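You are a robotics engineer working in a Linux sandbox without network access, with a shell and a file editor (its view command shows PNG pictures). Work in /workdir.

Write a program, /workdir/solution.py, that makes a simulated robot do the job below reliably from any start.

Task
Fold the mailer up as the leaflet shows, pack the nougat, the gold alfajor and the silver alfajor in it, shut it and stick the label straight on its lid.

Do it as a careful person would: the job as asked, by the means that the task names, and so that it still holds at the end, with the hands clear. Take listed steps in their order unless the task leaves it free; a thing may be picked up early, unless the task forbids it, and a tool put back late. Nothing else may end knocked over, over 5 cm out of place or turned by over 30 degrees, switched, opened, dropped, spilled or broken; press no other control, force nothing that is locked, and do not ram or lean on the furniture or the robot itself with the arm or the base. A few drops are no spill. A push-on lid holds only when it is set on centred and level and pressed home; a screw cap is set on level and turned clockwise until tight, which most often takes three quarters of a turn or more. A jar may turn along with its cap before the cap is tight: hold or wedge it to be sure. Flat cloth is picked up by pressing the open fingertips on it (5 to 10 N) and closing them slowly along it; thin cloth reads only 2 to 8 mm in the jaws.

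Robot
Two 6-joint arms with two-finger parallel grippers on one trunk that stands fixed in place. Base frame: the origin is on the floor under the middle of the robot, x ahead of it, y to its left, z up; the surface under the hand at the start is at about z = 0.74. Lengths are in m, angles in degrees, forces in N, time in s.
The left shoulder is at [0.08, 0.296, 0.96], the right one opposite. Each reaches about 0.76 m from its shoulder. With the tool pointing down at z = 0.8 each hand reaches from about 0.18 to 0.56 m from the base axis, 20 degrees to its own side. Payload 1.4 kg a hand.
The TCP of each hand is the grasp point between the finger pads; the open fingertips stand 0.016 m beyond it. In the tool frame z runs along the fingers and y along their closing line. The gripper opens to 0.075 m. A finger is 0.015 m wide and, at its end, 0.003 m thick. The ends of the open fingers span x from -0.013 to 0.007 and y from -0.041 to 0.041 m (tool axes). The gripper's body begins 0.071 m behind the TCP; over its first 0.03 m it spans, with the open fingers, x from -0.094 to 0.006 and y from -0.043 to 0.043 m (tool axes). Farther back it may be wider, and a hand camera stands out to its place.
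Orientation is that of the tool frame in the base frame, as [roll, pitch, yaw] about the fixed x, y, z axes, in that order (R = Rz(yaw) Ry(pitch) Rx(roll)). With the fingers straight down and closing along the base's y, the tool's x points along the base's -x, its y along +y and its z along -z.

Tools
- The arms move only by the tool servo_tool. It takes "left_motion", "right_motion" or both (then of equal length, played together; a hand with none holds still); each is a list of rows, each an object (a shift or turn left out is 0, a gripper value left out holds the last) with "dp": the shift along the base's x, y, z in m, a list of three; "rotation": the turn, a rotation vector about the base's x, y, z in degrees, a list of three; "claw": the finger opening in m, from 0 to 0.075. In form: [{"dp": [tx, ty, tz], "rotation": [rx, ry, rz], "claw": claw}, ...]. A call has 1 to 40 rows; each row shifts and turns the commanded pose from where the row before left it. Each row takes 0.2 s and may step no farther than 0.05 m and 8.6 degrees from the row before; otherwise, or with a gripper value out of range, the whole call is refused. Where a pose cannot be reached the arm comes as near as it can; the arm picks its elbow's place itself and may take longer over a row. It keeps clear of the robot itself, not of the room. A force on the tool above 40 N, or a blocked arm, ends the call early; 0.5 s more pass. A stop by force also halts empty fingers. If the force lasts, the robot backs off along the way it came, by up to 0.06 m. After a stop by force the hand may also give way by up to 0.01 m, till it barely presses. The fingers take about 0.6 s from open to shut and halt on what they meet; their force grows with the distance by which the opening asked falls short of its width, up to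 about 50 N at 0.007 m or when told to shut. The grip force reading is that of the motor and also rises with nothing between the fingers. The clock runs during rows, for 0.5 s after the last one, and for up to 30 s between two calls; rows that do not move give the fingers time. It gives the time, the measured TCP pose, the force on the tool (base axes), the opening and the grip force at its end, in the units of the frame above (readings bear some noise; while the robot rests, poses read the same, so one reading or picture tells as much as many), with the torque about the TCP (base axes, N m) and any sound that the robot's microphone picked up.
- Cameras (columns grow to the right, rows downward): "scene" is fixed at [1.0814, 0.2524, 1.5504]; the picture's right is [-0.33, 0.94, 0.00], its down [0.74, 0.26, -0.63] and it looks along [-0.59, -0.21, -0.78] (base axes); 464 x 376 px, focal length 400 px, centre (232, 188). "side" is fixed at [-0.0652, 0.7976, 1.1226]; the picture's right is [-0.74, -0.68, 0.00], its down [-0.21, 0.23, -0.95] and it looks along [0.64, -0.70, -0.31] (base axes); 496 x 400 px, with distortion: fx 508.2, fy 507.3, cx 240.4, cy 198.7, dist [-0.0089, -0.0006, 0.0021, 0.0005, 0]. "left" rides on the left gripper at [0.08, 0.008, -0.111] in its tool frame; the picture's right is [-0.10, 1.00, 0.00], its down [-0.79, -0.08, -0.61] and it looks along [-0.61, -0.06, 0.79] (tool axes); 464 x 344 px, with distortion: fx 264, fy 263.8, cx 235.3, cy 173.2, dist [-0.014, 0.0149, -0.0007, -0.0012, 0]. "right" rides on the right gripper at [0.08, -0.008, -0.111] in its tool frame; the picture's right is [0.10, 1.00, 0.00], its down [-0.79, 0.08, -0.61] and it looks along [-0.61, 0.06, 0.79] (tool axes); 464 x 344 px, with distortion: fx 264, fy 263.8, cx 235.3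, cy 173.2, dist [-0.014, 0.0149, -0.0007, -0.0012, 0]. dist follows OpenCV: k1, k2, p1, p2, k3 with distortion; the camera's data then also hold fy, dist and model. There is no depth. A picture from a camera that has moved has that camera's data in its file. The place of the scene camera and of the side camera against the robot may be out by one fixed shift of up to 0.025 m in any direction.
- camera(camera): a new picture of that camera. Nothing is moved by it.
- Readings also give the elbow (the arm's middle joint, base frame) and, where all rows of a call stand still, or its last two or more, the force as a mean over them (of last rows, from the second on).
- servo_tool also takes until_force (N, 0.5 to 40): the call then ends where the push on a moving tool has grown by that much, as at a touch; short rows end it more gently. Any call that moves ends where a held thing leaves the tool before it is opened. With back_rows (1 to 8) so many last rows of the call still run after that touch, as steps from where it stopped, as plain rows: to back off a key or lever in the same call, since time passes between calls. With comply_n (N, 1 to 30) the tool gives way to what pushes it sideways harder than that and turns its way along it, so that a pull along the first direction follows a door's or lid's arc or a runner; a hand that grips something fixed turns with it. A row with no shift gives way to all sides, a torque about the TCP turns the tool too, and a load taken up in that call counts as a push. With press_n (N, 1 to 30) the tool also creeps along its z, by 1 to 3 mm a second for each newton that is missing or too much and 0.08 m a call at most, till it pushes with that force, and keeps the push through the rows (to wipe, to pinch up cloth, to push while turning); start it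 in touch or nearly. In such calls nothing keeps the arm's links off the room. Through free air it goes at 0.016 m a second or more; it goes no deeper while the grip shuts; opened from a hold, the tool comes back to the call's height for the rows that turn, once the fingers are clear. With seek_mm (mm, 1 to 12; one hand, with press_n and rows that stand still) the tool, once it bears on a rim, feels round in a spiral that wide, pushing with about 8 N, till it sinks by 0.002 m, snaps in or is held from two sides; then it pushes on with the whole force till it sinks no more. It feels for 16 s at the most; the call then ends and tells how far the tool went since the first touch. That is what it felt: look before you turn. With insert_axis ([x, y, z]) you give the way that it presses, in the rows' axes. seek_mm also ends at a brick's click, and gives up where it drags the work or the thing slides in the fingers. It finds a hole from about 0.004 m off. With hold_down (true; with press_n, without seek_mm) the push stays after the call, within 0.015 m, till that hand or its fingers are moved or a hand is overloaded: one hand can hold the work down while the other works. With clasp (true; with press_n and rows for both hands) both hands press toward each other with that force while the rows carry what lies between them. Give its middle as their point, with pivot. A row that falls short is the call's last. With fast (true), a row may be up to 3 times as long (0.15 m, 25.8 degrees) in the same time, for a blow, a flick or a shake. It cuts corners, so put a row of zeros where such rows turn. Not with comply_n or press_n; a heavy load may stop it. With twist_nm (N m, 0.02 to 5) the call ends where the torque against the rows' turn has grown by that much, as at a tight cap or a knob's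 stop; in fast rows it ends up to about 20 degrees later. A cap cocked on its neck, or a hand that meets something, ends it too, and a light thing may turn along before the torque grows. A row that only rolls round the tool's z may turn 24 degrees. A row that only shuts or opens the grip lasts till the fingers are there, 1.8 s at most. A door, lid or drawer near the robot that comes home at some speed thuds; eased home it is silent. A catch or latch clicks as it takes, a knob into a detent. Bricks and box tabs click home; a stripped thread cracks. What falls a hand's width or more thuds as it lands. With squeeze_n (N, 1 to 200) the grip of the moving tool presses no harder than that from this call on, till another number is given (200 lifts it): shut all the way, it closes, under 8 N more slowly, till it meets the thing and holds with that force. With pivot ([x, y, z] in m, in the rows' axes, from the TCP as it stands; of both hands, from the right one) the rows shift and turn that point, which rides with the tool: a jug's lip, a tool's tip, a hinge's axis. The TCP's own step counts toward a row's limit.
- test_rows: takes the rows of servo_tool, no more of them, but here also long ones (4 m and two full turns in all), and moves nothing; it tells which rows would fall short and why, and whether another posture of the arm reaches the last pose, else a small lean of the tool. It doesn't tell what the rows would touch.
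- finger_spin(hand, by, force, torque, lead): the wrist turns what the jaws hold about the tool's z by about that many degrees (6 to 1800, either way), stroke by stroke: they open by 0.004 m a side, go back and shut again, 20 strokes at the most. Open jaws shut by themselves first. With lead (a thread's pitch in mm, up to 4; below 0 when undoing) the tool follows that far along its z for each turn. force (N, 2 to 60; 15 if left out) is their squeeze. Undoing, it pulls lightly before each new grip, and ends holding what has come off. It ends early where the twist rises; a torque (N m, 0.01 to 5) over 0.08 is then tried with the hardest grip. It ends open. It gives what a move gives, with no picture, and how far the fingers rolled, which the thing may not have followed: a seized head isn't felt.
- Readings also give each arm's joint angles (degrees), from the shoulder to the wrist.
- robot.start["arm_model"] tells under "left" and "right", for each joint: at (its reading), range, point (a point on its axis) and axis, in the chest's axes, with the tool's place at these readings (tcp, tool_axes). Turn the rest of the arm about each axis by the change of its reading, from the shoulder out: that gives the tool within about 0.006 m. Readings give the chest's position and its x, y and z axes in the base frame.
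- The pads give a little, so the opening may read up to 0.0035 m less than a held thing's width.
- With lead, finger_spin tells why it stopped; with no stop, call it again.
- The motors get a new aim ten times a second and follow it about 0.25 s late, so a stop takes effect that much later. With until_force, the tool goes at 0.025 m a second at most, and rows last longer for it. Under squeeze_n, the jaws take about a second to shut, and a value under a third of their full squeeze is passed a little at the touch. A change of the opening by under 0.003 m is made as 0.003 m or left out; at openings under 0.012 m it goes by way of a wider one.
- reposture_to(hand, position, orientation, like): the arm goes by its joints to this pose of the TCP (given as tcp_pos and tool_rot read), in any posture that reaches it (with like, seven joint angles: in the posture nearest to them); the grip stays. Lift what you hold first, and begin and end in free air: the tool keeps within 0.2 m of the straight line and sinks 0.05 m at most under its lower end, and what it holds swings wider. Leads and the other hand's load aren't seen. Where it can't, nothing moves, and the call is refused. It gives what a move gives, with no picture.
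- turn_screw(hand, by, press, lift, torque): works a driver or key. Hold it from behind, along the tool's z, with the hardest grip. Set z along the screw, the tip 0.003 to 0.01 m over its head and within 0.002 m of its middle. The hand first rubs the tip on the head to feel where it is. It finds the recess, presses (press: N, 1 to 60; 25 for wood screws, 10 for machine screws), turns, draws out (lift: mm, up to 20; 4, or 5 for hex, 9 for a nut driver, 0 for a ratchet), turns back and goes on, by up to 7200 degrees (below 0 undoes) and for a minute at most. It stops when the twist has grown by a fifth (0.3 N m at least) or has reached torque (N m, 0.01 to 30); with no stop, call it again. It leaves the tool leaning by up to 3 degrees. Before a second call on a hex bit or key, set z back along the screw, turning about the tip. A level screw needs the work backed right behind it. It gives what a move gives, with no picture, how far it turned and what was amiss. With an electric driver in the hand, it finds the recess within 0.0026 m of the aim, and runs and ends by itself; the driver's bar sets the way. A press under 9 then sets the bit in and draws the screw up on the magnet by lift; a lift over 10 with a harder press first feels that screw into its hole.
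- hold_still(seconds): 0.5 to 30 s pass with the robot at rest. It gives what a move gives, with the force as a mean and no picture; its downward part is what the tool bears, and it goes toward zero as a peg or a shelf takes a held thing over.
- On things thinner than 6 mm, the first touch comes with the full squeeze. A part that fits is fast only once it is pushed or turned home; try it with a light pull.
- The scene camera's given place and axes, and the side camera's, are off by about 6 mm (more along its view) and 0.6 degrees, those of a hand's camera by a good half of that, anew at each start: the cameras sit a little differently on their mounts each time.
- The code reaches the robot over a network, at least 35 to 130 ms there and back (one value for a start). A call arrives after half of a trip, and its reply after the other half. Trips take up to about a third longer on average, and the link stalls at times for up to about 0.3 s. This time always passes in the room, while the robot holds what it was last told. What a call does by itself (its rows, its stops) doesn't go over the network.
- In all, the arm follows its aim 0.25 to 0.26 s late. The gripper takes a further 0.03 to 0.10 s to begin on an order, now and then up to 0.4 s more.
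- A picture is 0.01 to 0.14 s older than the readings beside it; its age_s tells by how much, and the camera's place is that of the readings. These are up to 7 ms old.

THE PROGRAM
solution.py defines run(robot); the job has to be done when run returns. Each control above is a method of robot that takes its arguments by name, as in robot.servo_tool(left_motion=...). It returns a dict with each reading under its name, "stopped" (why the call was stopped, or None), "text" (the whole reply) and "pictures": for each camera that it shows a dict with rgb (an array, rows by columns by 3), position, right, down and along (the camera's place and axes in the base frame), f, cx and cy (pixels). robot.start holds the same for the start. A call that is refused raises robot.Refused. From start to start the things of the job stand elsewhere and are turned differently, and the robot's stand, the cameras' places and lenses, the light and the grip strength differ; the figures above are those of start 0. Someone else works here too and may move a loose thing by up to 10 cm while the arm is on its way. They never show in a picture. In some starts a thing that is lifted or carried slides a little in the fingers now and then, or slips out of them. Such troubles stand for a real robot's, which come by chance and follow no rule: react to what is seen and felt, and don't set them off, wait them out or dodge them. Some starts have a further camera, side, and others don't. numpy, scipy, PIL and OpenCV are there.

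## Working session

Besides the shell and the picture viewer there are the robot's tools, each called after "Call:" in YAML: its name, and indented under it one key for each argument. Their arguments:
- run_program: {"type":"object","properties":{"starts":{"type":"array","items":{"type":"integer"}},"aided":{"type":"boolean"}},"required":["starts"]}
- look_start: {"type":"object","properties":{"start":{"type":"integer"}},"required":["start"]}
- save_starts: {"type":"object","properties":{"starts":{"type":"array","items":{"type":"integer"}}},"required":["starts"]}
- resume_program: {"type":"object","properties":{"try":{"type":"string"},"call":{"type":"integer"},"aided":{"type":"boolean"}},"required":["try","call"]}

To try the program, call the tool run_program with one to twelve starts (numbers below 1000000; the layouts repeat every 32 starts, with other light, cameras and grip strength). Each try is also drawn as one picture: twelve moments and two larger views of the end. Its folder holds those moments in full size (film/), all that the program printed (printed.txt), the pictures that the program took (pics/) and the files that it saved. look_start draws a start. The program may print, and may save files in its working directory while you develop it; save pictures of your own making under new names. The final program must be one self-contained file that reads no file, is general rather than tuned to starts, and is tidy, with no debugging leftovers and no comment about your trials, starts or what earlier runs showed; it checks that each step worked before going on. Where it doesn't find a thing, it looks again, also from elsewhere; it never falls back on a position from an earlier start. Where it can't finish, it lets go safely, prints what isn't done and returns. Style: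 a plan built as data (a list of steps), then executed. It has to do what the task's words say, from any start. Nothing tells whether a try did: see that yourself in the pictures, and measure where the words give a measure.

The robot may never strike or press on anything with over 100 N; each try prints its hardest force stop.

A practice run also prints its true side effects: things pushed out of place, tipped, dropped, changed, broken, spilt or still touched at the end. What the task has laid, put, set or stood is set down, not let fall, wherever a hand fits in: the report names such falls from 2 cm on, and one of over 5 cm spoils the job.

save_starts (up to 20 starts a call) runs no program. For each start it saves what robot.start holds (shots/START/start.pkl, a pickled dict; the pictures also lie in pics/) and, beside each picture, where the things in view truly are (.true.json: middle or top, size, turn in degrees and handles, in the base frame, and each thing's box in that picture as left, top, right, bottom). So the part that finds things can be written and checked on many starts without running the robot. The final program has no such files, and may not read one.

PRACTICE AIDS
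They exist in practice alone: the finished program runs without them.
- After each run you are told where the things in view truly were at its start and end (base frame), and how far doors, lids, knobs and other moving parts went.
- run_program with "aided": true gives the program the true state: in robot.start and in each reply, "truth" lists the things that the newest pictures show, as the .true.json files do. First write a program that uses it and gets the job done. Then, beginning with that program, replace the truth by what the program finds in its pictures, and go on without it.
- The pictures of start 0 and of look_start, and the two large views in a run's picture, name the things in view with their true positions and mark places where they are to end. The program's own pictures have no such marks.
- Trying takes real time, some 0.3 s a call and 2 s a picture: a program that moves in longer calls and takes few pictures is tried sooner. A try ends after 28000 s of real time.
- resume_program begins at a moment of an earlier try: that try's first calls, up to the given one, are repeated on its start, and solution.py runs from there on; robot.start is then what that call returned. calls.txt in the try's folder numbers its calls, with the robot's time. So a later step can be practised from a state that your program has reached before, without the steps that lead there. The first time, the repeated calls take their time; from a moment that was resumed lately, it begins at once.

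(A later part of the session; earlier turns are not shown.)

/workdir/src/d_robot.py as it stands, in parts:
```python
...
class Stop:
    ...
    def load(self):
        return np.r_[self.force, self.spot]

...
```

```bash
cd /workdir; cat src/h_fold.py
```

```text
# ---------------------------------------------------------------- holding the mailer

NO_FORCE = np.zeros(3)
TILT = 10.0


def tool_at(point, axes, spot):
    """The pose that puts a spot of the tool at a point."""
    return pose(point - turned(axes, spot), axes)


def section(height):
    """The corners of the shut fingers' cross section at that height over their tips."""
    heights, *sizes = np.array(FINGER_SECTIONS)[::-1].T
    back, front, thick = (np.interp(TIP - height, heights, size) for size in sizes)
    return np.array(box_corners((back, front), (-thick, thick), (TIP - height,)))


def foremost(axes, direction, corners=section(0)):
    """The spot of the shut fingertips that stands out most in a direction."""
    reach = turned(np.swapaxes(axes, -1, -2), direction) @ corners.T
    weight = np.exp((reach - reach.max(-1, keepdims=True)) / 0.0005)
    return weight @ corners / weight.sum(-1, keepdims=True)


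def on_panel(mailer, panel, u, v, w=0.0):
    return apply(mailer.poses()[INDEX[panel]], np.stack(np.broadcast_arrays(u, v, w), -1))


def scaled(amount, direction):
    return np.asarray(amount)[..., None] * direction


def stop_of(script, phase, hand):
    return next(moment.stops[hand] for moment in reversed(script) if moment.phase == phase and hand in moment.stops)


class Press:
    """Holds a flat panel down with the shut fingertips."""

    def __init__(self, panel, us, vs):
        self.panel, self.us, self.vs = panel, us, vs

    def ranges(self, hand):
        return {"hold u": self.us, "hold v": self.vs, "hold heading": (-140, 140), "hold pitch": (-10, 10, 50), "hold roll": (-35, 0, 35)}

    def script(self, job, p, hand):
        """Where the hand starts, and the moments up to the hold."""
        mailer = job.mailer
        axes = facing(yaw_of(mailer.frame) + p["hold heading"], p["hold pitch"], p["hold roll"])
        point = on_panel(mailer, self.panel, p["hold u"], p["hold v"], CARD / 2)
        down = Stop(tool_at(point, axes, foremost(axes, -EZ)), 0.0, -10 * EZ)
        return down.but(EZ * 0.04, force=NO_FORCE), [Moment("hold", mailer, {hand: down})]

    def take(self, job, script, hand):
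        down = stop_of(script, "hold", hand)
        job.rig.move({hand: down.but(EZ * 0.006, force=NO_FORCE)}, 0.08)
        job.rig.move({hand: [down.but(force=NO_FORCE), down]}, 0.03)

    def leave(self, job, script, hand):
        down = stop_of(script, "hold", hand).but(force=NO_FORCE)
        job.rig.move({hand: [down, down.but(EZ * 0.01), down.but(EZ * 0.04)]}, 0.08)


class Slide:
    """Drags the flat blank under the open fingertips until its front wall juts out over the table's edge."""

    tries = 4

    def done(self, job):
        return job.overhang() > 0.018

    def ways(self, job):
        return [(hand,) for hand in sorted(job.rig.hands.values(), key=lambda hand: -hand.side * job.mailer.frame[1, 3])]

    def ranges(self, job, hand):
        return {"heading": (-130, 130), "pitch": (0, 10, 45), "u": (-0.01, 0.02, 0.02)}

    def script(self, job, p, hand):
        mailer, goal = job.mailer, job.place_for_blank()
        axes = facing(yaw_of(mailer.frame) + p["heading"], p["pitch"])
        down = Stop(tool_at(on_panel(mailer, "base", p["u"], 0, CARD / 2), axes, vec(0.007, 0, TIP)), 0.05, -5 * EZ)
        there = down.carried(goal @ inv(mailer.frame)).but(-EX * 0.012, force=-5 * EZ - 3 * EX)
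        return [Moment("start", mailer, {hand: down.but(EZ * 0.04, force=NO_FORCE)}), Moment("down", mailer, {hand: down.but(EZ * 0.005, force=NO_FORCE)}),
                Moment("press", mailer, {hand: down.but(force=NO_FORCE)}), Moment("press", mailer, {hand: down}),
                Moment("drag", mailer, {hand: down.but(-EX * 0.005, force=there.force)}),
                Moment("drag", Mailer(goal), {hand: there}), Moment("up", Mailer(goal), {hand: there.but(force=NO_FORCE)}),
                Moment("up", Mailer(goal), {hand: there.but(EZ * 0.06, force=NO_FORCE)})]

    def run(self, job, script, hand):
        script = script()
        job.play(script, "down", 0.08)
        job.play(script, "press", 0.03)
        job.play(script, "drag", 0.03)
        job.mailer = job.mailer.moved(hand.tool() @ inv(stop_of(script, "press", hand).tool))
        job.mailer.frame = pose((*job.mailer.frame[:2, 3], TABLE + CARD / 2), rot(EZ, yaw_of(job.mailer.frame)))
        job.play(script, "up", 0.08)
        job.look(shift=0.02, turn=5, reach=40)


# ---------------------------------------------------------------- folding

FULL_FOLD = 141.0
DWELL = 7.0


def set_after(peak):
    """The angle that a crease keeps after it was held at the peak."""
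    return 0.63 * (peak - 10)


def outward(panel):
    return np.array(PANELS[panel][2] + (0,), float)


def hands_for(job, name):
    """The named hand, or both with the nearer one first."""
    hands = job.rig.hands
    return [hands[name]] if name else sorted(hands.values(), key=lambda hand: -hand.side * job.mailer.frame[1, 3])


def crease_heading(panel, flip):
    """The heading along a crease of the flat blank, with the panel on the hand's left (flip 1) or right."""
    out = outward(panel)
    return wrap(math.degrees(math.atan2(out[1], out[0])) - 90 * flip)


def flips(job, hand, panel):
    """The flips that the hand's wrist can turn to, the easier one first."""
    turn = {flip: abs(wrap(yaw_of(job.mailer.frame) + crease_heading(panel, flip) - bearing(hand, job.mailer.frame[:3, 3]))) for flip in (1, -1)}
    return sorted((flip for flip in turn if turn[flip] < 130), key=turn.get)


def length_of(panel):
    """How far a panel reaches from its crease, without its tabs."""
    return (OUTLINES[INDEX[panel]] - CREASE_POINT[INDEX[panel]]).dot(outward(panel)).max() - 0.004 * panel.endswith("inner")


class Pry:
    """Raises a panel off the table with one hand: a fingertip presses at the crease,
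    the other finger's pad grips the panel's edge, and the hand rolls over. Part of the bend stays."""

    SQUEEZE, PRESS, tries = 7.0, 12.0, 8

    def __init__(self, panel, hand, along, rolls, enough):
        self.panel, self.hand, self.along, self.rolls, self.enough = panel, hand, along, rolls, enough
        self.slips = 0

    def done(self, job):
        return job.mailer[self.panel] > self.enough

    def ways(self, job):
        return [(hand, flip, roll) for roll in self.rolls for hand in hands_for(job, self.hand) for flip in flips(job, hand, self.panel)]

    def ranges(self, job, *way):
        return {"side": (-1, 1), "along": self.along, "pitch": (-12, 2, 14), "end pitch": (-25, 2, 40)}

    def script(self, job, p, hand, flip, roll):
        mailer, out, i = job.mailer, outward(self.panel), INDEX[self.panel]
        frame, begin = mailer.frame[:3, :3], max(mailer[self.panel], 0)
        reach = length_of(self.panel) * math.cos(math.radians(begin))
        opening = min(0.075, reach + 0.009)
        spare = float(np.clip(opening - reach, 0.0045, 0.007))
        tilt = math.degrees(CARD / opening) + (1.2, 2.0, 0.6)[self.slips % 3] if begin < 5 else 0.0
        along = p["along"] * (np.sign(p["side"]) if self.panel == "front" else 1)
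        pivot = apply(mailer.frame, CREASE_POINT[i] + scaled(along, np.abs(np.cross(out, EZ))) + out * (reach + spare - opening) + EZ * CARD / 2)

        def stop(angle, claw):
            pitch = p["pitch"] + (p["end pitch"] - p["pitch"]) * max(0.0, angle - 12) / (roll - 12)
            axes = frame @ rot(CREASE_AXIS[i], angle - tilt) @ facing(crease_heading(self.panel, flip), pitch)
            tip = np.stack(np.broadcast_arrays(np.clip(pitch * 0.002, -0.007, 0.007), -flip * claw / 2, TIP), -1)
            return Stop(tool_at(pivot, axes, tip), claw, -self.PRESS * EZ, ("all", "table"), tip)

        down, left = stop(0, opening), mailer.folded({self.panel: set_after(begin + roll)})
        off = stop(roll, opening).but(force=NO_FORCE)
        wide = stop(0, min(0.075, opening + 0.014 * (begin > 12))).but(force=NO_FORCE)
        return [Moment("start", mailer, {hand: wide.but(EZ * 0.045, touch=(self.panel,))}), Moment("near", mailer, {hand: wide.but(EZ * 0.007)}),
                Moment("press", mailer, {hand: down.but(force=NO_FORCE)}), Moment("press", mailer, {hand: down}),
                *(Moment("roll", mailer.folded({self.panel: begin + angle}), {hand: stop(angle, opening - spare - 0.002)}) for angle in np.linspace(0, roll, 6)[1:]),
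                Moment("leave", left, {hand: off}), Moment("leave", left, {hand: off.but(EZ * 0.012)}),
                Moment("leave", left, {hand: stop(roll / 2, opening).but(EZ * 0.05, force=NO_FORCE)})]

    def run(self, job, script, hand, flip, roll):
        script, rig = script(), job.rig
        opening = stop_of(script, "press", hand).claw
        empty = opening - 0.021
        job.play(script, "near", 0.08)
        rig.settle([hand], 0.001, 2)
        job.play(script, "press", 0.03)
        rig.grip(hand, empty, squeeze_n=self.SQUEEZE)
        trace("  opening", hand.opening, opening)  #dev
        self.slips += 1
        if hand.opening > empty + 0.003:
            job.play(script, "roll", 0.08, jaws=False)
            if hand.opening > empty + 0.003:
                rig.wait(4.0)
                job.mailer, self.slips = script[-1].mailer, self.slips - 1
            trace("  opening", hand.opening)  #dev
            rig.grip(hand, opening, squeeze_n=200)
            job.play(script, "leave", 0.1)
        else:
            rig.move({hand: [hand.held().but(force=NO_FORCE), script[0].stops[hand]]}, 0.08, squeeze_n=200)
        job.look({self.panel: range(0, 50, 8)}, shift=0.01)


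def pinching(shape, panel, u, v, aim, flip):
    """The tool's pose with the fingers on either face of a panel. Their tips are at (u, v) of the blank, and they point along aim in it."""
    axes = rot(EZ, aim) @ np.array([flip * EY, flip * EZ, EX]).T
    return shape.poses()[INDEX[panel]] @ tool_at(np.stack(np.broadcast_arrays(u, v, 0.0), -1), axes, EZ * TIP)


def shapes_between(one, other, step=22.0):
    count = max(1, math.ceil(np.abs(other.angles - one.angles).sum() / step))
    return [Mailer(one.frame, one.angles + (other.angles - one.angles) * k / count) for k in range(1, count + 1)]


class Carry:
    """Pinches a raised panel and carries it round until the creases have the angles of the peak, then eases it back.
    The other hand holds the mailer, or else this one presses it down."""

    MARGIN, tries = 0.009, 3

    def __init__(self, panel, hand, spot, aims, lags, peak, enough, holds=None, keep=False):
        self.panel, self.hand, self.spot, self.aims, self.lags, self.keep = panel, hand, spot, aims, lags, keep
        self.peak, self.holds, self.enough, self.crease = peak, holds, enough, next(iter(peak))

    def done(self, job):
        return job.mailer[self.crease] > self.enough

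    def ways(self, job):
        return [(hand, flip, lag) for lag in self.lags for hand in hands_for(job, self.hand) for flip in (1, -1)]

    def ranges(self, job, hand, flip, lag):
        return {"u": self.spot[0], "v": self.spot[1], "aim": self.aims, **(self.holds.ranges(job.other(hand)) if self.holds else {})}

    def rest(self, mailer):
        return mailer.folded({name: max(set_after(angle), mailer[name]) for name, angle in self.peak.items()})

    def script(self, job, p, hand, flip, lag):
        mailer, rest, i = job.mailer, self.rest(job.mailer), INDEX[self.panel]
        taken, peak = mailer.folded({self.panel: mailer[self.panel] + lag}), mailer.folded(self.peak)
        radius = (np.stack(np.broadcast_arrays(p["u"], p["v"], 0.0), -1) - CREASE_POINT[i]) @ outward(self.panel)
        force = NO_FORCE if self.holds else -6 * EZ
        hinge = INDEX[self.crease]
        anchor, axis = apply(mailer.poses()[hinge], CREASE_POINT[hinge]), mailer.poses()[hinge, :3, :3] @ CREASE_AXIS[hinge]

        def grip(shape):
            tool = pinching(shape, self.panel, p["u"], p["v"], p["aim"], flip)
            foot = anchor + scaled((tool[..., :3, 3] - anchor) @ axis, axis)
            return Stop(tool, 0.0, force, (self.panel,), turned(np.swapaxes(tool[..., :3, :3], -1, -2), foot - tool[..., :3, 3]))

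        near, far = radius * math.sin(math.radians(lag)), length_of(self.panel) * math.sin(math.radians(lag))
        around = grip(taken).but(scaled((near + far) / -2, taken.poses()[i, :3, 2]), claw=far - near + 2 * self.MARGIN + CARD, force=NO_FORCE)
        loose = grip(rest).but(claw=2 * self.MARGIN, force=NO_FORCE)
        clear = length_of(self.panel) - radius + 0.012 if self.lags[0] else 0.045
        start, hold = {hand: around.back(clear)}, []
        if self.holds:
            start[job.other(hand)], hold = self.holds.script(job, p, job.other(hand))
        there = [Moment("start", mailer, start), *hold, Moment("around", mailer, {hand: around}),
                 Moment("shut", taken, {hand: grip(taken).but(force=NO_FORCE)}), Moment("fold", taken, {hand: grip(taken)}),
                 *(Moment("fold", shape, {hand: grip(shape)}) for shape in shapes_between(taken, peak))]
        if self.keep:
            return there + [Moment("keep", peak, {hand: grip(peak).but(force=-10 * EZ)})]
        return there + [*(Moment("ease", shape, {hand: grip(shape)}) for shape in shapes_between(peak, rest, 35)),
                        Moment("ease", rest, {hand: loose.but(claw=0.0)}), Moment("leave", rest, {hand: loose}), Moment("leave", rest, {hand: loose.back(clear)})]

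    def run(self, job, script, hand, flip, lag):
        script, rig = script(), job.rig
        if self.holds:
            self.holds.take(job, script, job.other(hand))
        job.play(script, "around", 0.06)
        job.play(script, "shut", 0.02)
        rig.grip(hand, 0.0)
        trace("  opening", hand.opening)  #dev
        caught = 0.001 < hand.opening < 0.005
        if not caught:
            rig.move({hand: [stop_of(script, "around", hand), script[0].stops[hand]]}, 0.08)
        elif self.keep:
            job.play(script, "fold", 0.08)
            job.play(script, "keep", 0.05)
            job.kept.append(hand)
        else:
            job.play(script, "fold", 0.08)
            rig.wait(DWELL)
            show_move(job, "dwell", [hand])  #dev
            job.play(script, "ease", 0.1)
            rig.grip(hand, 2 * self.MARGIN)
            job.play(script, "leave", 0.08)
        if caught:
            job.mailer = script[-1].mailer
        if self.holds:
            self.holds.leave(job, script, job.other(hand))
        job.look({name: () if caught else range(0, 100, 10) for name in self.peak}, shift=0.015, turn=4, reach=32)


class Roll:
    """Rolls a side strip over the ears. The hand that keeps hold tips the mailer so that a fingertip gets under the strip.
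    With the jaws open, one tip then backs the outer wall, the other takes the inner wall round, and both squeeze till the tabs click home."""

    tries = 3

    def __init__(self, side):
        self.side, self.s = side, SIDES[side]
        self.parts = tuple(f"{side} {part}" for part in ("outer", "top", "inner", "front ear", "back ear"))

    def done(self, job):
        return job.mailer[self.parts[1]] + job.mailer[self.parts[2]] > 160

    def ways(self, job):
        return [(job.rig.hands[self.side], tilt) for tilt in ((22, 30, 14) if job.mailer[self.parts[0]] < 30 else (0,))]

    def ranges(self, job, hand, tilt):
        return {"u": (-0.012, 0.003, 0.015), "low pitch": (0, 25, 50), "pitch": (15, 30, 50), "low roll": (35, 48, 60), "roll": (30, 45, 50)}

    def script(self, job, p, hand, tilt):
        mailer, s, keeper = job.mailer, self.s, job.other(hand)
        outer, top, inner, *ears = self.parts
        opposite = keeper.name + " outer"

        def section_of(shape, panel, v, w):
            """A point of the strip: how far inside the outer wall's crease, and how high."""
            _, v, z = apply(inv(mailer.frame), shape.point(panel, 0, s * v, w))
            return vec(HALF_WIDTH - s * v, z)

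        def stop(backing, folding, force=(0, 0), pitch=p["pitch"]):
            """From the places of both fingertips, in the same terms."""
            (a, z), (across, up) = np.moveaxis((backing + folding) / 2, -1, 0), np.moveaxis(folding - backing, -1, 0)
            axes = rot(EX, -s * np.degrees(np.arctan2(up, across))) @ facing(0, pitch)
            point = np.stack(np.broadcast_arrays(p["u"], s * (HALF_WIDTH - a), z), -1)
            return Stop(mailer.frame @ tool_at(point, axes, vec(0.004, 0, TIP)), np.hypot(across, up),
                        mailer.frame[:3, :3] @ vec(0, -s * force[0], force[1]), self.parts)

        def shape(wall, fold=0):
            return mailer.folded({outer: wall, top: max(mailer[top], min(fold, 90)), inner: max(mailer[inner], fold - 90), **{ear: max(mailer[ear], wall) for ear in ears}})

        def tipped(phase, wall, angle, v, w):
            """The mailer tipped about its opposite crease, with the shut fingers beside a point of the strip."""
            motion = turn_about(apply(mailer.frame, CREASE_POINT[INDEX[opposite]]), mailer.frame[:3, 0], s * angle)
            state = shape(wall).folded({opposite: max(mailer[opposite], angle)}).moved(motion)
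            tip = section_of(state, inner, v, w)
            return Moment(phase, state, {hand: stop(tip - 0.002 * slant(p["low roll"]), tip, pitch=p["low pitch"]), keeper: keeper.held().carried(motion)})

        def slant(degrees):
            return np.stack([np.cos(np.radians(degrees)), np.sin(np.radians(degrees))], -1)

        def over(fold, roll, clear, force):
            """The folding tip on the inner wall, and the backing tip that far from the outer wall."""
            state, normal = shape(90, fold), slant(-fold)
            tip = section_of(state, inner, 0.205, -0.0015)
            backing = tip - slant(roll) * ((tip[0] + clear) / np.cos(np.radians(roll)))[..., None]
            return Moment("roll", state, {hand: stop(backing, tip, force * normal)})

        begin = max(mailer[outer], 0)
        beside = tipped("tip", begin, tilt, 0.255, -0.015)
        upright, locked = shape(88), shape(90, 180)
        tip = section_of(upright, inner, 0.205, -0.0015)
        shut = stop(vec(-0.0015, 0.03), vec(0.0083, 0.03))
        return [Moment("start", mailer, {hand: beside.stops[hand].but(touch=())}), beside, tipped("under", begin, tilt, 0.205, -0.022),
                tipped("under", begin, tilt, 0.198, -0.006), tipped("lift", max(begin, 25), tilt / 2, 0.2, -0.005), tipped("lift", max(begin, 55), 0, 0.203, -0.004),
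                Moment("push", upright, {hand: stop(tip - 0.05 * slant(p["roll"]), tip, (2, 0))}),
                over(45, p["roll"] * 0.85, vec(0.016)[0], 3.5), over(90, p["roll"] * 0.5, vec(0.012)[0], 3.5), over(115, p["roll"] * 0.3, vec(0.008)[0], 3.0),
                over(140, p["roll"] * 0.1, vec(0.003)[0], 2.0), over(165, p["roll"] * 0, vec(0.0015)[0], 1.0),
                Moment("shut", locked, {hand: shut}), Moment("leave", locked, {hand: shut.but(claw=0.026)}),
                Moment("leave", locked, {hand: shut.but(EZ * 0.065, claw=0.026)})]

    def run(self, job, script, hand, tilt):
        script, rig = script(), job.rig
        def say(t): trace(t,'open %.4f'%hand.opening,'F',hand.push().round(1),'z %.4f'%hand.tool()[2,3],angles(rig))
        job.play(script, "tip under lift push", 0.06)
        for m in [m for m in script if m.phase=="roll"]: job.play([m],"roll",0.05); rig.view(hand.name)
        save(job,'b')
        for k in range(3):
            rig.move({hand:hand.held().but(force=-6*EZ)},0.05,jaws=False)
            rig.grip(hand, 0.0); say('shut'); rig.wait(2.0); say('later')
            rig.grip(hand, 0.016); say('opened')
        rig.grip(hand, 0.026); rig.view(hand.name)
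        job.play(script, "leave", 0.08)
        job.mailer = script[-1].mailer
        job.look({self.parts[2]: range(0, 90, 15)}, shift=0.01, turn=3, reach=24)


class Hold:
    """One hand keeps a flat panel pressed down."""

    def __init__(self, side, press):
        self.side, self.press = side, press

    def done(self, job):
        return job.rig.hands[self.side] in job.kept

    def ways(self, job):
        return [(job.rig.hands[self.side],)]

    def ranges(self, job, hand):
        return self.press.ranges(hand)

    def script(self, job, p, hand):
        start, hold = self.press.script(job, p, hand)
        return [Moment("start", job.mailer, {hand: start}), *hold, Moment("later", job.mailer.folded({"back": 90}), hold[-1].stops)]

    def run(self, job, script, hand):
        self.press.take(job, script(), hand)
        job.kept.append(hand)


class Release:
    """A hand that has kept hold lets go."""

    def __init__(self, side):
        self.side = side

    def done(self, job):
        return job.rig.hands[self.side] not in job.kept

    def perform(self, job):
        hand, rig = job.rig.hands[self.side], job.rig
        job.kept.remove(hand)
        rig.move({hand: Stop(hand.goal)}, 0.05)
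        rig.grip(hand, hand.opening + 0.016)
        rig.move({hand: Stop(hand.goal).but(EZ * 0.06)}, 0.08)
        show_move(job, "release", [hand])  #dev
        job.look({"back": range(50, 95, 8)})


class Keep:
    """One hand pinches a finished side wall and keeps the mailer pressed down."""

    def __init__(self, side):
        self.side = side

    def done(self, job):
        return job.rig.hands[self.side] in job.kept

    def ways(self, job):
        return [(job.rig.hands[self.side],)]

    def ranges(self, job, hand):
        return {"u": (-0.025, -0.005, 0.015), "pitch": (10, 30, 50)}

    def script(self, job, p, hand):
        frame, axes = job.mailer.frame, facing(0, p["pitch"])
        point = np.stack(np.broadcast_arrays(p["u"], hand.side * (HALF_WIDTH - 0.0034), 0.042), -1)
        foot = turned(np.swapaxes(axes, -1, -2), -0.042 * EZ) + EZ * TIP
        around = Stop(frame @ tool_at(point, axes, EZ * TIP), 0.03, touch=Roll(self.side).parts, spot=foot)
        return [Moment("start", job.mailer, {hand: around.but(EZ * 0.055)}), Moment("around", job.mailer, {hand: around}),
                Moment("keep", job.mailer, {hand: around.but(claw=0.009, force=-10 * EZ)})]

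    def run(self, job, script, hand):
        script = script()
        job.play(script, "around", 0.08)
        job.rig.grip(hand, 0.0)
        job.play(script, "keep", 0.05, jaws=False)
        job.kept.append(hand)
```

```bash
cd /workdir; cat devhead.py exp/steps.py exp/drive.py exp/r3.py exp/r6.py build.sh go.sh; cat src/e_calib.py
```

```text
# ---- development only
import pickle, os, time, json
np.set_printoptions(precision=4, suppress=True, linewidth=200)
T0 = time.time(); SPENT={'t':0}
def trace(*a):
    print(*a, flush=True)
class Counted:
    """robot proxy which counts the calls"""
    def __init__(self, robot, n=0):
        self.r, self.n, self.start, self.Refused, self.truth, self.sounds = robot, n, robot.start, robot.Refused, {}, []
        self.note(robot.start)
    def note(self, rep):
        for t in rep.get('truth', []) or []: self.truth[t['name']] = t
        self.fresh = {t['name']: t for t in rep.get('truth', []) or []}
    def __getattr__(self, k):
        if k.startswith('__'): raise AttributeError(k)
        def f(**kw):
            t=time.time(); rep = getattr(self.r, k)(**kw); self.n += 1; self.note(rep); e=SPENT.setdefault(k,[0,0,0,0]); e[0]+=1; e[1]+=time.time()-t; e[2]+=len(rep.get('pictures') or {}); e[3]+=rep.get('time',0) and rep['time']-SPENT['t']; SPENT['t']=rep.get('time',SPENT['t'])
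            for line in rep['text'].split('\n'):
                if not line.startswith(('time', 'left_', 'right_', 'chest', 'left joints', 'right joints', 'taken', 'truth')) and k != 'camera':
                    trace('   [%d %s] %s' % (self.n, k, line[:220]))
            return rep
        return f
def save(obj, tag):
    rig = obj if isinstance(obj, Rig) else obj.rig
    r = rig.robot; rig.robot = None
    d = {'obj': obj, 'n': r.n, 'truth': r.truth}
    import copyreg, io
    class P(pickle.Pickler):
        def reducer_override(self, o):
            if type(o).__name__ in DEVCLASSES and not isinstance(o, type):
                return (getattr, (_Ref(type(o).__name__), 'blank'), o.__dict__)
            if isinstance(o, _Ref): return (__import__('operator').itemgetter(0), ([o],))
            return NotImplemented
        def persistent_id(self, o):
            return o.name if isinstance(o, _Ref) else None
    P(open('state_%s.pkl' % tag, 'wb')).dump(d); rig.robot = r
    trace('== saved', tag, 'call', r.n, 'sim %.0f' % rig.reply['time'], 'real %.0f' % (time.time() - T0), {k:np.round(v).astype(int).tolist() for k,v in SPENT.items() if k!='t'})
DEVCLASSES = ('Rig', 'Hand', 'Chain', 'Mailer', 'View', 'Job', 'Thing', 'Fit')
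class _Ref:
    def __init__(self, name): self.name = name
    @property
    def blank(self): c = globals()[self.name]; return c.__new__(c)
def load_state(path):
    class U(pickle.Unpickler):
        def persistent_load(self, name): return _Ref(name)
    return U(open(path, 'rb')).load()
def load(robot, path):
    d = load_state(path); obj = d['obj']; rig = obj if isinstance(obj, Rig) else obj.rig
    rig.robot = Counted(robot, d['n']); rig.robot.truth = {**d['truth'], **rig.robot.truth}
    for h in rig.hands.values():
        if not hasattr(h,'touch'): h.touch=()
        if not hasattr(h,'load'): h.load=np.r_[h.force,0,0,0]
    if getattr(obj,'kept',0) is None: obj.kept=[]
    return obj
def short(n):
    return ''.join({'left':'L','right':'R','front':'f','back':'b','outer':'o','inner':'i','top':'t','ear':'e','wall':'','lid':'lid','wing':'w','tuck':'','flap':'flap','mailer':''}.get(w,w) for w in n.split())
def angles(rig):
    T=rig.robot.fresh; m=T.get('mailer')
    return ' '.join('%s%.0f'%(short(k),t['now']) for k,t in sorted(T.items()) if 'now' in t and abs(t['now'])>=0.5)+(' M%s %.0f'%(m['centre'],m['yaw']+90) if m else '')
def tip_at(point, axes, at=(0, 0, 0.0146)):
    return pose(np.asarray(point) - axes @ np.asarray(at, float), axes)
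TRUE_NAME={'front':'mailer front wall','back':'mailer back wall','lid':'mailer lid','flap':'mailer tuck flap'}
for _s in SIDES: TRUE_NAME.update({f'{_s} front ear':f'mailer {_s} front ear',f'{_s} back ear':f'mailer {_s} back ear',f'{_s} outer':f'mailer {_s} outer wall',f'{_s} top':f'mailer {_s} wall top',f'{_s} inner':f'mailer {_s} inner wall',f'{_s} wing':f'mailer {_s} lid wing'})
def true_pose(m): return pose([*m['centre'][:2],0.7415],rot(EZ,m['yaw']+90))
def report(job,fit):
    T=job.rig.robot.fresh; M=job.mailer; out=''
    if 'mailer' in T and hasattr(job,'to_mine'):
        g=gap(job.to_mine@true_pose(T['mailer']),M.frame); out='err %.1f %.1f %.1f'%(g[0]*1e3,g[1]*1e3,math.degrees(g[5]))
    for n in NAMES[1:]:
        t=T.get(TRUE_NAME[n],{}).get('now')
        if abs(M[n])>1 or (t and abs(t)>1.5): out+=' %s %.0f/%s'%(short(TRUE_NAME[n]),M[n],'?' if t is None else '%.0f'%t)
    trace('  look',fit.agreement,out)
def show_plan(job,action,plans,cost,worst,p,way):
    trace('PLAN',type(action).__name__,getattr(action,'panel',''),[getattr(w,'name',w) for w in way],'cost %.2f worst %.2f'%(cost,worst),len(plans),' '.join('%s=%.3g'%kv for kv in p.items()),'call',getattr(job.rig.robot,'n',0))
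    if worst>0.7:
        judge.verbose=max(0.7,worst-0.15); judge(action.script(job,p,*way),job.solids(),job.kept); judge.verbose=False
def true_fixtures(job,T):
    job.to_mine=X=job.mailer.frame@inv(true_pose(T['mailer']))
    for n in ('label feeder','label','nougat','gold alfajor','silver alfajor'):
        if n in T: job.fixtures[n]=(X@pose(T[n]['centre'],rot(EZ,T[n]['yaw'])),np.array(T[n]['size'])/2)
def upgrade(rig):
    for h in rig.hands.values():
        c=Chain(rig.robot.start['arm_model'][h.name],np.array(rig.robot.start['chest position'])) if 'arm_model' in rig.robot.start else None
        if not hasattr(h,'force'): h.force=np.zeros(3)

def culprits(placed,around):
    out=[]
    for h,(c,touch) in placed.items():
        v={n:float(crowding(c,{n:b},touch+('table',)).max()) for n,b in around.items()}; v['table']=float(crowding(c,{},touch).max())
        n=max(v,key=v.get)
        if v[n]>0.6: out.append(h.name[0]+':'+n)
    return out
def show_move(job,phases,paths):
    trace('  %-7s'%phases,' '.join('%s off%s F%s'%(h.name[0],(gap(h.goal,h.tool())[:3]@job.mailer.frame[:3,:3]*1e3).round().astype(int),(h.push()@job.mailer.frame[:3,:3]).round(1)) for h in paths).replace('  ',' '),angles(job.rig))
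def start_number():
    return int(os.getcwd().split('start')[-1])
def all_truth(robot):
    T={}
    import glob
    for f in glob.glob('/workdir/shots/%d/pics/*.true.json'%(start_number()%32)):
        for t in json.load(open(f))['things']: T.setdefault(t['name'],t)
    T.update(robot.truth); return T
STEPWISE=False
def span(side,*values): return sorted(SIDES[side]*v for v in values)
ON_BASE=Press("base",(-0.03,0.04),(-0.2,0.2))
def front_ear(side): return Carry(side+" front ear",None,((-0.108,-0.102,-0.095),span(side,0.1,0.108,0.118)),span(side,-50,0,20),(0,25),{side+" front ear":FULL_FOLD},72,ON_BASE)
def back_ear(side): return [Pry(side+" back ear",None,(0.075,0.085,0.098),(56,46,38),40),
   Carry(side+" back ear",None,((0.075,0.088,0.105),span(side,0.095,0.1,0.105)),span(side,-135,-90,-45),(22,32),{side+" back ear":FULL_FOLD},72)]
def by_ear(side,peak,enough,keep): return Carry(side+" back ear",side,((0.085,0.095,0.105),span(side,0.098,0.103,0.11)),span(side,-150,-45),(0,),{"back":peak,side+" back ear":88},enough,keep=keep)
def steps(near,far): return [Slide(),
       Pry("front",None,(0.025,0.04,0.06),(48,40,32),33),
       Carry("front",None,((-0.1,-0.09,-0.08),(-0.06,0.06)),(-50,0,50),(22,32),{"front":FULL_FOLD},72),
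       front_ear("left"),front_ear("right"),*back_ear(far),*back_ear(near),
       Hold(far,Press("base",(-0.04,0.03),span(far,0.14,0.22))),by_ear(near,62,22,False),by_ear(near,91,80,True),Release(far),Roll(far),Release(near),Keep(far),Roll(near),Release(far)
       ]
def steps_of(job): return steps(*(("left","right") if job.mailer.frame[1,3]>0.0 else ("right","left")))
TRIES=1
TRIES=1

def run(robot):
    if FROM is None:
        rig=Rig(Counted(robot)); job=Job(rig); T=all_truth(rig.robot)
        job.mailer=calibrate(rig); true_fixtures(job,T); save(job,'0'); first=0
    else:
        job=load(robot,'/workdir/runs/%s_start%d/state_%s.pkl'%(FROM[0],start_number(),FROM[1])); first=int(FROM[1])
    job.edge=job.mailer.frame[0,3]-EDGES[start_number()%32] if not hasattr(job,'edge') else job.edge
    if not hasattr(job,'sides'): job.sides=('left','right') if job.mailer.frame[1,3]>0 else ('right','left')
    STEPS=steps(*job.sides)
    for k in range(first,min(UNTIL,len(STEPS))):
        try:
            for attempt in range(getattr(STEPS[k],'tries',TRIES)):
                if STEPS[k].done(job): break
                STEPS[k].perform(job) if hasattr(STEPS[k],'perform') else job.perform(STEPS[k])
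            if not STEPS[k].done(job): raise Unfinished('not done')
        except Unfinished as e: print('UNFINISHED',k,e); break
        save(job,str(k+1))

EDGES=[.112,.112,.104,.1,.11,.132,.126,.18,.166,.166,.202,.146,.206,.118,.162,.116,.13,.148,.13,.1,.106,.148,.132,.134,.178,.152,.136,.138,.19,.13,.124,.142]
def span(side,*values): return sorted(SIDES[side]*v for v in values)
def run(robot):
    job=load(robot,'/workdir/runs/038_start14/state_b.pkl'); rig=job.rig; hand=rig.right; L=rig.left
    def say(t): trace(t,'open %.4f'%hand.opening,'F',hand.push().round(1),'z %.4f'%hand.tool()[2,3],angles(rig))
    rig.move({hand:hand.held().but(force=-5*EZ)},0.05,jaws=False)
    rig.grip(hand,0.0,squeeze_n=200); say('sq')
    rig.grip(hand,0.0,squeeze_n=8); rig.wait(1); say('sq8')
    job.mailer=job.mailer.folded({"right outer":90,"right top":60,"right inner":120,"right front ear":90,"right back ear":90})
    job.kept=[hand,L]
    job.kept.remove(L)
    rig.move({L: Stop(L.goal)}, 0.05); rig.grip(L, L.opening + 0.016); rig.move({L: Stop(L.goal).back(0.05)}, 0.08); rig.view("scene"); say('released')
    a=Carry("left front ear","left",((-0.11,-0.1,-0.09),(0.098,0.103,0.11)),(-90,30),(0,),{"front":91,"left front ear":86},85,keep=True)
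    worst,p,way=job.plan(a); sc=a.script(job,p,*way)
    rig.move({L:sc[0].stops[L]},0.1); job.look(); sc=a.script(job,p,*way)
    job.play(sc,"around",0.06); job.play(sc,"shut",0.02); rig.grip(L,0.0); job.play(sc,"fold",0.05); rig.wait(1); rig.view("right"); say('front up'); save(job,'a')
    for f in (10,20):
        rig.move({hand:hand.held().but(force=-f*EZ)},0.05,jaws=False); rig.wait(1); say('down %d'%f)
    rig.view("right")
    rig.move({hand:Stop(hand.tool())},0.05,jaws=False); say('unload')
    for o in (0.012,0.016,0.02,0.03): rig.grip(hand,o,squeeze_n=200); say('opened'); 
    rig.view("right")
def run(robot):
    job=load(robot,'/workdir/runs/040_start14/state_13.pkl'); rig=job.rig; hand=rig.right
    a=Roll("right"); a.ranges=lambda *x: {"u": (0.03, 0.0301), "low pitch": (0, 25, 50), "pitch": (44, 47), "low roll": (35, 48, 60), "roll": (30, 45, 50)}
    sc,way=job.approach(a); sc=sc(); F=job.mailer.frame
    def say(t): trace(t,'open %.4f'%hand.opening,'F',hand.push().round(1),'tip',apply(inv(F)@hand.tool(),(0,0,TIP)).round(4),angles(rig))
    def at(u,z,claw,force=0,pitch=46): return Stop(F@tool_at(vec(u,-(HALF_WIDTH-0.0034),z),facing(0,pitch),vec(0.004,0,TIP)),claw,-force*EZ,spot=(0.006,0,-0.071))
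    job.play(sc,"tip under lift push roll",0.06); say('rolled'); rig.view("right"); save(job,'b')
    def go(s,**k): rig.move({hand:s},0.04,**k) or rig.move({hand:s},0.04,**k)
    go(at(0.03,0.028,0.013)); say('there')
    for f in (0,6,12,18):
        go(at(0.03,0.02,0.013,f)); rig.wait(1); say('down %d'%f)
    rig.view("right")
    rig.grip(hand,0.0,squeeze_n=6); rig.wait(2); say('jaws')
    rig.grip(hand,0.0,squeeze_n=200); rig.wait(2); say('jaws')
    go(at(0.03,0.02,0.0,0),jaws=False)
    rig.grip(hand,0.03); say('jaws'); rig.view("right")
    go(at(0.03,0.04,0.03)); say('up')
#!/bin/bash
# build.sh exp/x.py : dev build
cd /workdir; cat src/*.py devhead.py "$@" > solution.py; python3 -c "import ast;ast.parse(open('solution.py').read())"
#!/bin/bash
# go.sh UNTIL [RUN STATE] : build the driver
cd /workdir
if [ -z "$2" ]; then echo "FROM=None; UNTIL=$1" > /tmp/cfg.py; else echo "FROM=('$2','$3'); UNTIL=$1" > /tmp/cfg.py; grep -H "== saved $3 " runs/$2_start*/printed.txt; fi
./build.sh exp/steps.py /tmp/cfg.py exp/drive.py


# ---------------------------------------------------------------- getting the bearings

def facing(heading, pitch=0.0, roll=0.0):
    """Tool axes: the camera looks toward heading; pitch swings the fingers that way, roll to its left."""
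    return rot(EZ, heading) @ rot(EY, np.negative(pitch)) @ rot(EX, roll) @ DOWN


def bearing(hand, point):
    """The direction in which the hand's arm stretches to reach a point."""
    away = np.asarray(point)[:2] - hand.chain.points[0][:2]
    return math.degrees(math.atan2(away[1], away[0]))


def leaning(hand, point, heading, lean):
    """Tool axes with the fingers swung away from the arm's own shoulder."""
    toward = bearing(hand, point)
    return rot(rot(EZ, toward) @ EY, -lean) @ facing(heading)


def looking_at(point, axes, height):
    """The tool pose at that height over a point from which the hand's camera sees the point well."""
    sight = axes @ unit((-0.42, 0, 0.9))
    eye_to_tool = -axes @ vec(0.08, 0, -0.11)
    return pose(point + sight * (height - eye_to_tool[2]) / sight[2] + eye_to_tool, axes)


def parked(hand):
    return Stop(pose((0.27, hand.side * 0.36, 0.99), facing(-hand.side * 10, 12)))


def sightings(rig, hand, blank):
    """Pictures of the flat blank from several postures of one arm."""
    views = []
    for turn, lean, ahead, across, height in ((0, 5, 0.03, 0, 0.17), (50, 15, 0.0, 0.03, 0.13), (-50, 15, 0.05, 0.03, 0.13),
                                              (0, 25, 0.03, -0.02, 0.12), (0, -8, 0.0, 0.09, 0.12)):
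        point = apply(blank.frame, (ahead, hand.side * across, 0))
        for extra in range(0, 40, 5):
            target = looking_at(point, leaning(hand, point, bearing(hand, point) + turn, lean + extra), height)
            if hand.solve(target, spare=0.05)[1] < 0.001:
                break
        rig.move({hand: Stop(target, 0.075)}, 0.25, free=True)
        views.append(rig.view(hand.name))
    hand.mount = mount_from_fingers(views, hand.nominal_mount, hand.opening)
    return views


def solve_offsets(rig, seen, blank):
    """Joint offsets of both arms, camera mounts and the blank's place, from cameras located against the blank."""
    hands = list(rig.hands.values())
    spread = np.r_[np.tile(np.r_[np.radians([1.5, 1.0, 1.0, 1.5, 1.5, 3.5]), [0.0004] * 3, [0.002] * 3], 2), 0.05, 0.05, 0.0005, 0.2]

    def placed(x):
        return nudge(blank.frame, vec(x[24], x[25], x[26], 0, 0, x[27]))

    def misses(x):
        out, moved = [], placed(x) @ inv(blank.frame)
        for view, weight in seen:
            k = hands.index(rig.hands[view.name])
            own = x[12 * k:12 * k + 12]
            camera = hands[k].chain.forward(view.motor + own[:6] - BACKLASH * view.lean) @ hands[k].mount
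            out.append(weight @ gap(camera @ pose(own[6:9], rot_exp(own[9:])), moved @ view.pose))
        return np.concatenate(out + [x / spread])

    result = least_squares(misses, np.zeros(28), x_scale=spread, loss="soft_l1", f_scale=2)
    x = result.x
    trace("calibration", np.sqrt(np.mean(result.fun ** 2)).round(2), np.degrees(x[:6]).round(1), np.degrees(x[12:18]).round(1), x[24:])  #dev
    return x, placed(x), float(np.sqrt(np.mean(result.fun ** 2)))


def calibrate(rig):
    """Finds the flat blank and uses it as the measure for both arms and all cameras. Returns the blank."""
    level = TABLE + CARD / 2
    views = [rig.view(name, picture) for name, picture in rig.robot.start["pictures"].items()]
    frame = find_blank(views, level)
    blank = Fit(views, Mailer(frame), 0.03, 5).run().mailer
    seen = []
    for hand, other in ((rig.left, rig.right), (rig.right, rig.left)):
        rig.move({other: parked(other)}, 0.25, free=True)
        for view in sightings(rig, hand, blank):
            fit = Fit([view], blank).run(40)
            trace(hand.name, fit.agreement)  #dev
            agree, expected = fit.agreement[0]
            if agree > 80 and agree > 0.7 * expected:
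                floor = np.diag([0.0004] * 3 + [0.0015] * 3) ** 2
                seen.append((view, np.linalg.cholesky(np.linalg.inv(fit.covariance[-6:, -6:] + floor)).T))
    x, frame, misfit = solve_offsets(rig, seen, blank)
    for k, hand in enumerate(rig.hands.values()):
        own = x[12 * k:12 * k + 12]
        hand.offset, hand.mount, hand.calibrated = own[:6], hand.mount @ pose(own[6:9], rot_exp(own[9:])), True
    frame[2, 3] = level
    blank = Mailer(frame)
    rig.move({hand: parked(hand) for hand in rig.hands.values()}, 0.25, free=True)
    for name in rig.fixed:
        view = rig.view(name)
        fit = Fit([view], blank).run()
        trace(name, fit.agreement)  #dev
        rig.fixed_pose[name] = (view.pose, fit.covariance[-6:, -6:] * 0.3 + np.diag([0.0002] * 6) ** 2)
    return blank
```

```bash
cd /workdir; cat runs/044_start14/printed.txt | cut -c1-260 | tail -40; ls runs/044_start14/ runs/044_start14/pics; cat runs/040_start14/printed.txt | tail -22 | cut -c1-260
```

```text
PLAN Roll  ['right', 30] cost 14.10 worst 0.86 3 u=0.03 low pitch=23.3 pitch=47 low roll=60 roll=50 call 279
  key under ['right', 'left'] [(0.0, 0), (0.0, 0), (0.0, 0), (0.0, 0), (0.86, 18), (0.64, 32), (0.0, 0)] ['r:right inner', 'l:left front ear']
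  look [(246, 343), (48, 67), (42, 135)] err -1.9 1.4 -0.4 f 80/81 b 90/91 Lfe 86/81 Lbe 87/87 Rfe 76/? Rbe 85/?
  tip under lift push roll r off[-4 -2 2] F[ 2. -0.8 -0.7] l off[-5 2 -5] F[ -0.2  0.1 -10.2] b90 Lbe86 Lfe81 Llidw1 Lo11 Rbe90 Rfe89 Ri99 Ro89 Rt69 M[0.407, 0.108, 0.741] 9
rolled open 0.0191 F [ 2.1 -0.4 -0.7] tip [ 0.0289 -0.0767  0.0371] b90 Lbe86 Lfe81 Llidw1 Lo11 Rbe90 Rfe89 Ri99 Ro89 Rt69 M[0.407, 0.108, 0.741] 9
== saved b call 286 sim 611 real 696 {'servo_tool': [3, 55, 0, 611], 'camera': [4, 5, 4, 0]}
there open 0.0116 F [ 3.1  1.2 -2.7] tip [ 0.0294 -0.0803  0.0356] b91 Lbe86 Lfe81 Llidw1 Lo11 Rbe90 Rfe90 Ri108 Ro90 Rt69 M[0.407, 0.108, 0.741] 9
down 0 open 0.0116 F [ 2.6  0.6 -1.9] tip [ 0.0312 -0.08    0.0294] b91 Lbe87 Lfe81 Llidw1 Lo11 Rbe90 Rfe90 Ri110 Ro90 Rt68 M[0.407, 0.108, 0.741] 9
down 6 open 0.0116 F [ 3.   0.1 -6.1] tip [ 0.0291 -0.0793  0.0261] b91 Lbe87 Lfe81 Llidw1 Lo11 Rbe90 Rfe90 Ri109 Ro90 Rt68 M[0.407, 0.108, 0.741] 9
down 12 open 0.0116 F [  3.7  -0.2 -10.7] tip [ 0.0282 -0.0793  0.0247] b91 Lbe87 Lfe81 Llidw1 Lo11 Rbe90 Rfe90 Ri108 Ro90 Rt69 M[0.407, 0.108, 0.741] 9
down 18 open 0.0116 F [  4.3  -0.6 -15.1] tip [ 0.0269 -0.08    0.0232] b91 Lbe87 Lfe81 Llidw1 Lo11 Rbe90 Rfe90 Ri108 Ro90 Rt70 M[0.407, 0.108, 0.741] 9
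jaws open 0.0106 F [  4.3  -0.5 -15.3] tip [ 0.0272 -0.0804  0.0233] b91 Lbe87 Lfe81 Llidw1 Lo11 Rbe90 Rfe90 Ri109 Ro90 Rt69 M[0.407, 0.108, 0.741] 9
jaws open 0.0083 F [  4.6  -0.3 -15.5] tip [ 0.0271 -0.0803  0.0235] b91 Lbe87 Lfe81 Llidw1 Lo11 Rbe90 Rfe90 Ri112 Ro90 Rt69 M[0.407, 0.108, 0.741] 9
jaws open 0.0304 F [ 1.5 -0.1 -1.4] tip [ 0.0323 -0.0772  0.0283] b91 Lbe87 Lfe81 Llidw1 Lo11 Rbe89 Rfe89 Ri101 Ro89 Rt64 M[0.407, 0.108, 0.741] 9
up open 0.0304 F [ 1.7 -0.2 -1.2] tip [ 0.0319 -0.0779  0.0493] Lbe87 Lfe81 Llidw1 Lo11 Rbe89 Rfe89 Ri100 Ro89 Rt55 M[0.407, 0.108, 0.741] 9
runs/044_start14/:
calls.txt
film
film.png
pics
printed.txt
solution.py
state_b.pkl

runs/044_start14/pics:
326_right.json
326_right.png
328_scene.json
328_scene.png
329_left.json
329_left.png
330_right.json
330_right.png
333_right.json
333_right.png
343_right.json
343_right.png
351_right.json
351_right.png
PLAN Roll  ['right', 30] cost 12.05 worst 0.86 3 u=-0.000268 low pitch=19.5 pitch=37.9 low roll=60 roll=46.6 call 279
  key under ['right', 'left'] [(0.0, 0), (0.0, 0), (0.0, 0), (0.0, 0), (0.86, 18), (0.64, 32), (0.0, 0)] ['r:right inner', 'l:left front ear']
  look [(258, 346), (48, 68), (95, 212)] err -1.3 0.7 -0.3 f 80/81 b 90/91 Lfe 86/81 Lbe 87/87 Rfe 76/? Rbe 85/?
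  tip under lift push r off[-7 5 5] F[ 5.3 5. -4.3] l off[-5 2 -4] F[-0.9 0.4 -9.4] Lbe87 Lfe81 Llidw1 Lo11 Rfe89 Ri5 Ro87 Rt6 M[0.406, 0.108, 0.741] 9
  roll    r off[-8 5 1] F[ 3.9 3.8 -5.6] Lbe87 Lfe81 Llidw1 Lo11 Rbe90 Rfe90 Ri14 Ro90 Rt36 M[0.406, 0.108, 0.741] 9
  roll    r off[-9 1 -5] F[ 2.6 -0.3 -4.5] f80 Lbe87 Lfe81 Llidw1 Lo11 Rbe90 Rfe90 Ri40 Ro90 Rt63 M[0.406, 0.108, 0.741] 9
  roll    r off[-8 -7 -7] F[ 2. -0.9 -2.4] Lbe87 Lfe81 Llidw1 Lo11 Rbe90 Rfe89 Ri69 Ro89 Rt65 M[0.406, 0.108, 0.741] 9
  roll    r off[-5 -4 -3] F[ 1.3 -1.7 -0.6] f80 Lbe87 Lfe81 Llidw1 Lo11 Rbe89 Rfe89 Ri74 Ro88 Rt74 M[0.406, 0.108, 0.741] 9
  roll    r off[-4 -1 1] F[ 1.8 -1.2 -0.2] Lbe87 Lfe81 Llidw1 Lo11 Rbe89 Rfe89 Ri92 Ro89 Rt73 M[0.406, 0.108, 0.741] 9
== saved b call 295 sim 618 real 553 {'servo_tool': [93, 377, 0, 568], 'reposture_to': [1, 0, 0, 1], 'camera': [68, 47, 68, 0], 'hold_still': [8, 66, 0, 49]}
shut open 0.0083 F [-0.8 -1.1 -0.3] z 0.7698 f81 Lbe87 Lfe81 Llidw1 Lo11 Rbe90 Rfe90 Ri112 Ro90 Rt68 M[0.406, 0.108, 0.741] 9
later open 0.0083 F [-0.9 -1.1 -0.2] z 0.7698 f81 Lbe87 Lfe81 Llidw1 Lo11 Rbe90 Rfe90 Ri112 Ro90 Rt68 M[0.406, 0.108, 0.741] 9
opened open 0.0165 F [-0.8 -1.1  0.1] z 0.7673 Lbe87 Lfe81 Llidw1 Lo11 Rbe90 Rfe90 Ri114 Ro90 Rt65 M[0.406, 0.108, 0.741] 9
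shut open 0.0083 F [-0.5 -1.  -0.4] z 0.7685 f81 Lbe87 Lfe81 Llidw1 Lo11 Rbe90 Rfe90 Ri115 Ro90 Rt65 M[0.407, 0.107, 0.742] 9
later open 0.0083 F [-0.4 -1.  -0.5] z 0.7689 f81 Lbe87 Lfe81 Llidw1 Lo11 Rbe90 Rfe90 Ri116 Ro90 Rt64 M[0.407, 0.107, 0.742] 9
opened open 0.0165 F [-0.2 -0.9 -0.6] z 0.7693 f81 Lbe87 Lfe81 Llidw1 Lo11 Rbe90 Rfe90 Ri114 Ro90 Rt63 M[0.407, 0.107, 0.741] 9
shut open 0.0083 F [-0.  -0.8 -0.9] z 0.7699 f81 Lbe87 Lfe81 Llidw1 Lo11 Rbe90 Rfe90 Ri116 Ro90 Rt64 M[0.407, 0.107, 0.742] 9
later open 0.0083 F [ 0.  -0.8 -1. ] z 0.7702 f81 Lbe87 Lfe81 Llidw1 Lo11 Rbe90 Rfe90 Ri117 Ro90 Rt63 M[0.407, 0.107, 0.742] 9
opened open 0.0165 F [ 0.1 -0.8 -1.1] z 0.7704 f81 Lbe87 Lfe81 Llidw1 Lo11 Rbe90 Rfe90 Ri114 Ro90 Rt62 M[0.407, 0.107, 0.741] 9
  leave   r off[-4 0 3] F[ 1.9 -0.7 -0. ] Lbe87 Lfe81 Llidw1 Lo11 Rbe87 Rfe83 Ri70 Ro51 Rt40 M[0.407, 0.107, 0.741] 9
  look [(206, 301), (20, 65), (9, 66)] err -2.0 2.5 -1.6 f 80/? b 90/? Lfe 87/81 Lbe 88/87 Lo -0/11 Rfe 90/83 Rbe 90/87 Ro 90/51 Rt 90/40 Ri 90/70
== saved 14 call 313 sim 642 real 616 {'servo_tool': [104, 416, 0, 584], 'reposture_to': [1, 0, 0, 1], 'camera': [72, 51, 72, 0], 'hold_still': [11, 86, 0, 57]}
```

```bash
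cd /workdir; python3 - <<'E'
import json
d=json.load(open('shots/14/pics/000_scene.true.json'))
for t in d['things']: print(t)
print({k:v for k,v in d.items() if k!='things'})
E
```

```text
{'name': 'mailer', 'centre': [0.456, 0.097, 0.741], 'size': [0.166, 0.108, 0.003], 'yaw': -85.0, 'tilt': 0, 'foot_top_z': [0.74, 0.743], 'box': [193, 209, 262, 270]}
{'name': 'nougat', 'centre': [0.643, 0.29, 0.748], 'size': [0.085, 0.04, 0.016], 'yaw': -30.0, 'tilt': 0, 'foot_top_z': [0.74, 0.756], 'box': [99, 250, 131, 286]}
{'name': 'mailer inside', 'top': [0.46, 0.097, 0.743], 'size': [0.122, 0.081], 'yaw': -85.0}
{'name': 'gold alfajor', 'centre': [0.465, -0.243, 0.749], 'size': [0.055, 0.055, 0.018], 'yaw': -52.0, 'tilt': 0, 'foot_top_z': [0.74, 0.758]}
{'name': 'silver alfajor', 'centre': [0.514, -0.333, 0.749], 'size': [0.055, 0.055, 0.018], 'yaw': 104.0, 'tilt': 0, 'foot_top_z': [0.74, 0.758]}
{'name': 'label', 'centre': [0.549, -0.16, 0.815], 'size': [0.055, 0.085, 0.0], 'yaw': -93.0, 'tilt': 0, 'foot_top_z': [0.814, 0.816], 'box': [220, 133, 250, 150]}
{'name': 'mailer front wall', 'centre': [0.366, 0.089, 0.741], 'moves': 'turns', 'axis': [-0.09, 1.0, 0.0], 'pivot': [0.402, 0.092, 0.741], 'now': -0.0, 'shut_open': [90.0, 0.0], 'box': [238, 220, 290, 278]}
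{'name': 'mailer left front ear', 'centre': [0.358, 0.193, 0.741], 'handles': [[0.36, 0.211, 0.741]], 'moves': 'turns', 'axis': [1.0, 0.09, 0.0], 'pivot': [0.358, 0.168, 0.741], 'now': -0.0, 'shut_open': [90.0, 0.0], 'box': [232, 269, 268, 293]}
{'name': 'mailer right inner wall', 'centre': [0.473, -0.102, 0.741], 'handles': [[0.475, -0.13, 0.741]], 'moves': 'turns', 'axis': [-1.0, -0.09, 0.0], 'pivot': [0.47, -0.066, 0.741], 'now': 0.0, 'shut_open': [90.0, 0.0], 'box': [239, 173, 259, 184]}
{'name': 'mailer left outer wall', 'centre': [0.445, 0.216, 0.741], 'moves': 'turns', 'axis': [1.0, 0.09, 0.0], 'pivot': [0.448, 0.18, 0.741], 'now': -0.0, 'shut_open': [90.0, 0.0], 'box': [179, 257, 237, 296]}
{'name': 'mailer right front ear', 'centre': [0.376, -0.015, 0.741], 'handles': [[0.381, -0.032, 0.741]], 'moves': 'turns', 'axis': [-1.0, -0.09, 0.0], 'pivot': [0.372, 0.009, 0.741], 'now': -0.0, 'shut_open': [90.0, 0.0], 'box': [262, 211, 291, 227]}
{'name': 'mailer right wall top', 'centre': [0.469, -0.063, 0.741], 'moves': 'turns', 'axis': [-1.0, -0.09, 0.0], 'pivot': [0.469, -0.059, 0.741], 'now': 0.0, 'shut_open': [90.0, 0.0]}
{'name': 'mailer left wall top', 'centre': [0.442, 0.256, 0.741], 'moves': 'turns', 'axis': [1.0, 0.09, 0.0], 'pivot': [0.442, 0.252, 0.741], 'now': 0.0, 'shut_open': [90.0, 0.0], 'box': [180, 281, 224, 297]}
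{'name': 'mailer right outer wall', 'centre': [0.466, -0.023, 0.741], 'moves': 'turns', 'axis': [-1.0, -0.09, 0.0], 'pivot': [0.463, 0.014, 0.741], 'now': -0.0, 'shut_open': [90.0, 0.0], 'box': [220, 190, 266, 219]}
{'name': 'mailer left inner wall', 'centre': [0.439, 0.295, 0.741], 'handles': [[0.436, 0.323, 0.741]], 'moves': 'turns', 'axis': [1.0, 0.09, 0.0], 'pivot': [0.442, 0.259, 0.741], 'now': 0.0, 'shut_open': [90.0, 0.0], 'box': [166, 283, 223, 324]}
{'name': 'label feeder', 'centre': [0.59, -0.163, 0.777], 'size': [0.12, 0.118, 0.075], 'yaw': -93.0, 'tilt': 0, 'foot_top_z': [0.74, 0.815], 'box': [196, 122, 250, 177]}
{'time_s': 0.0}
```

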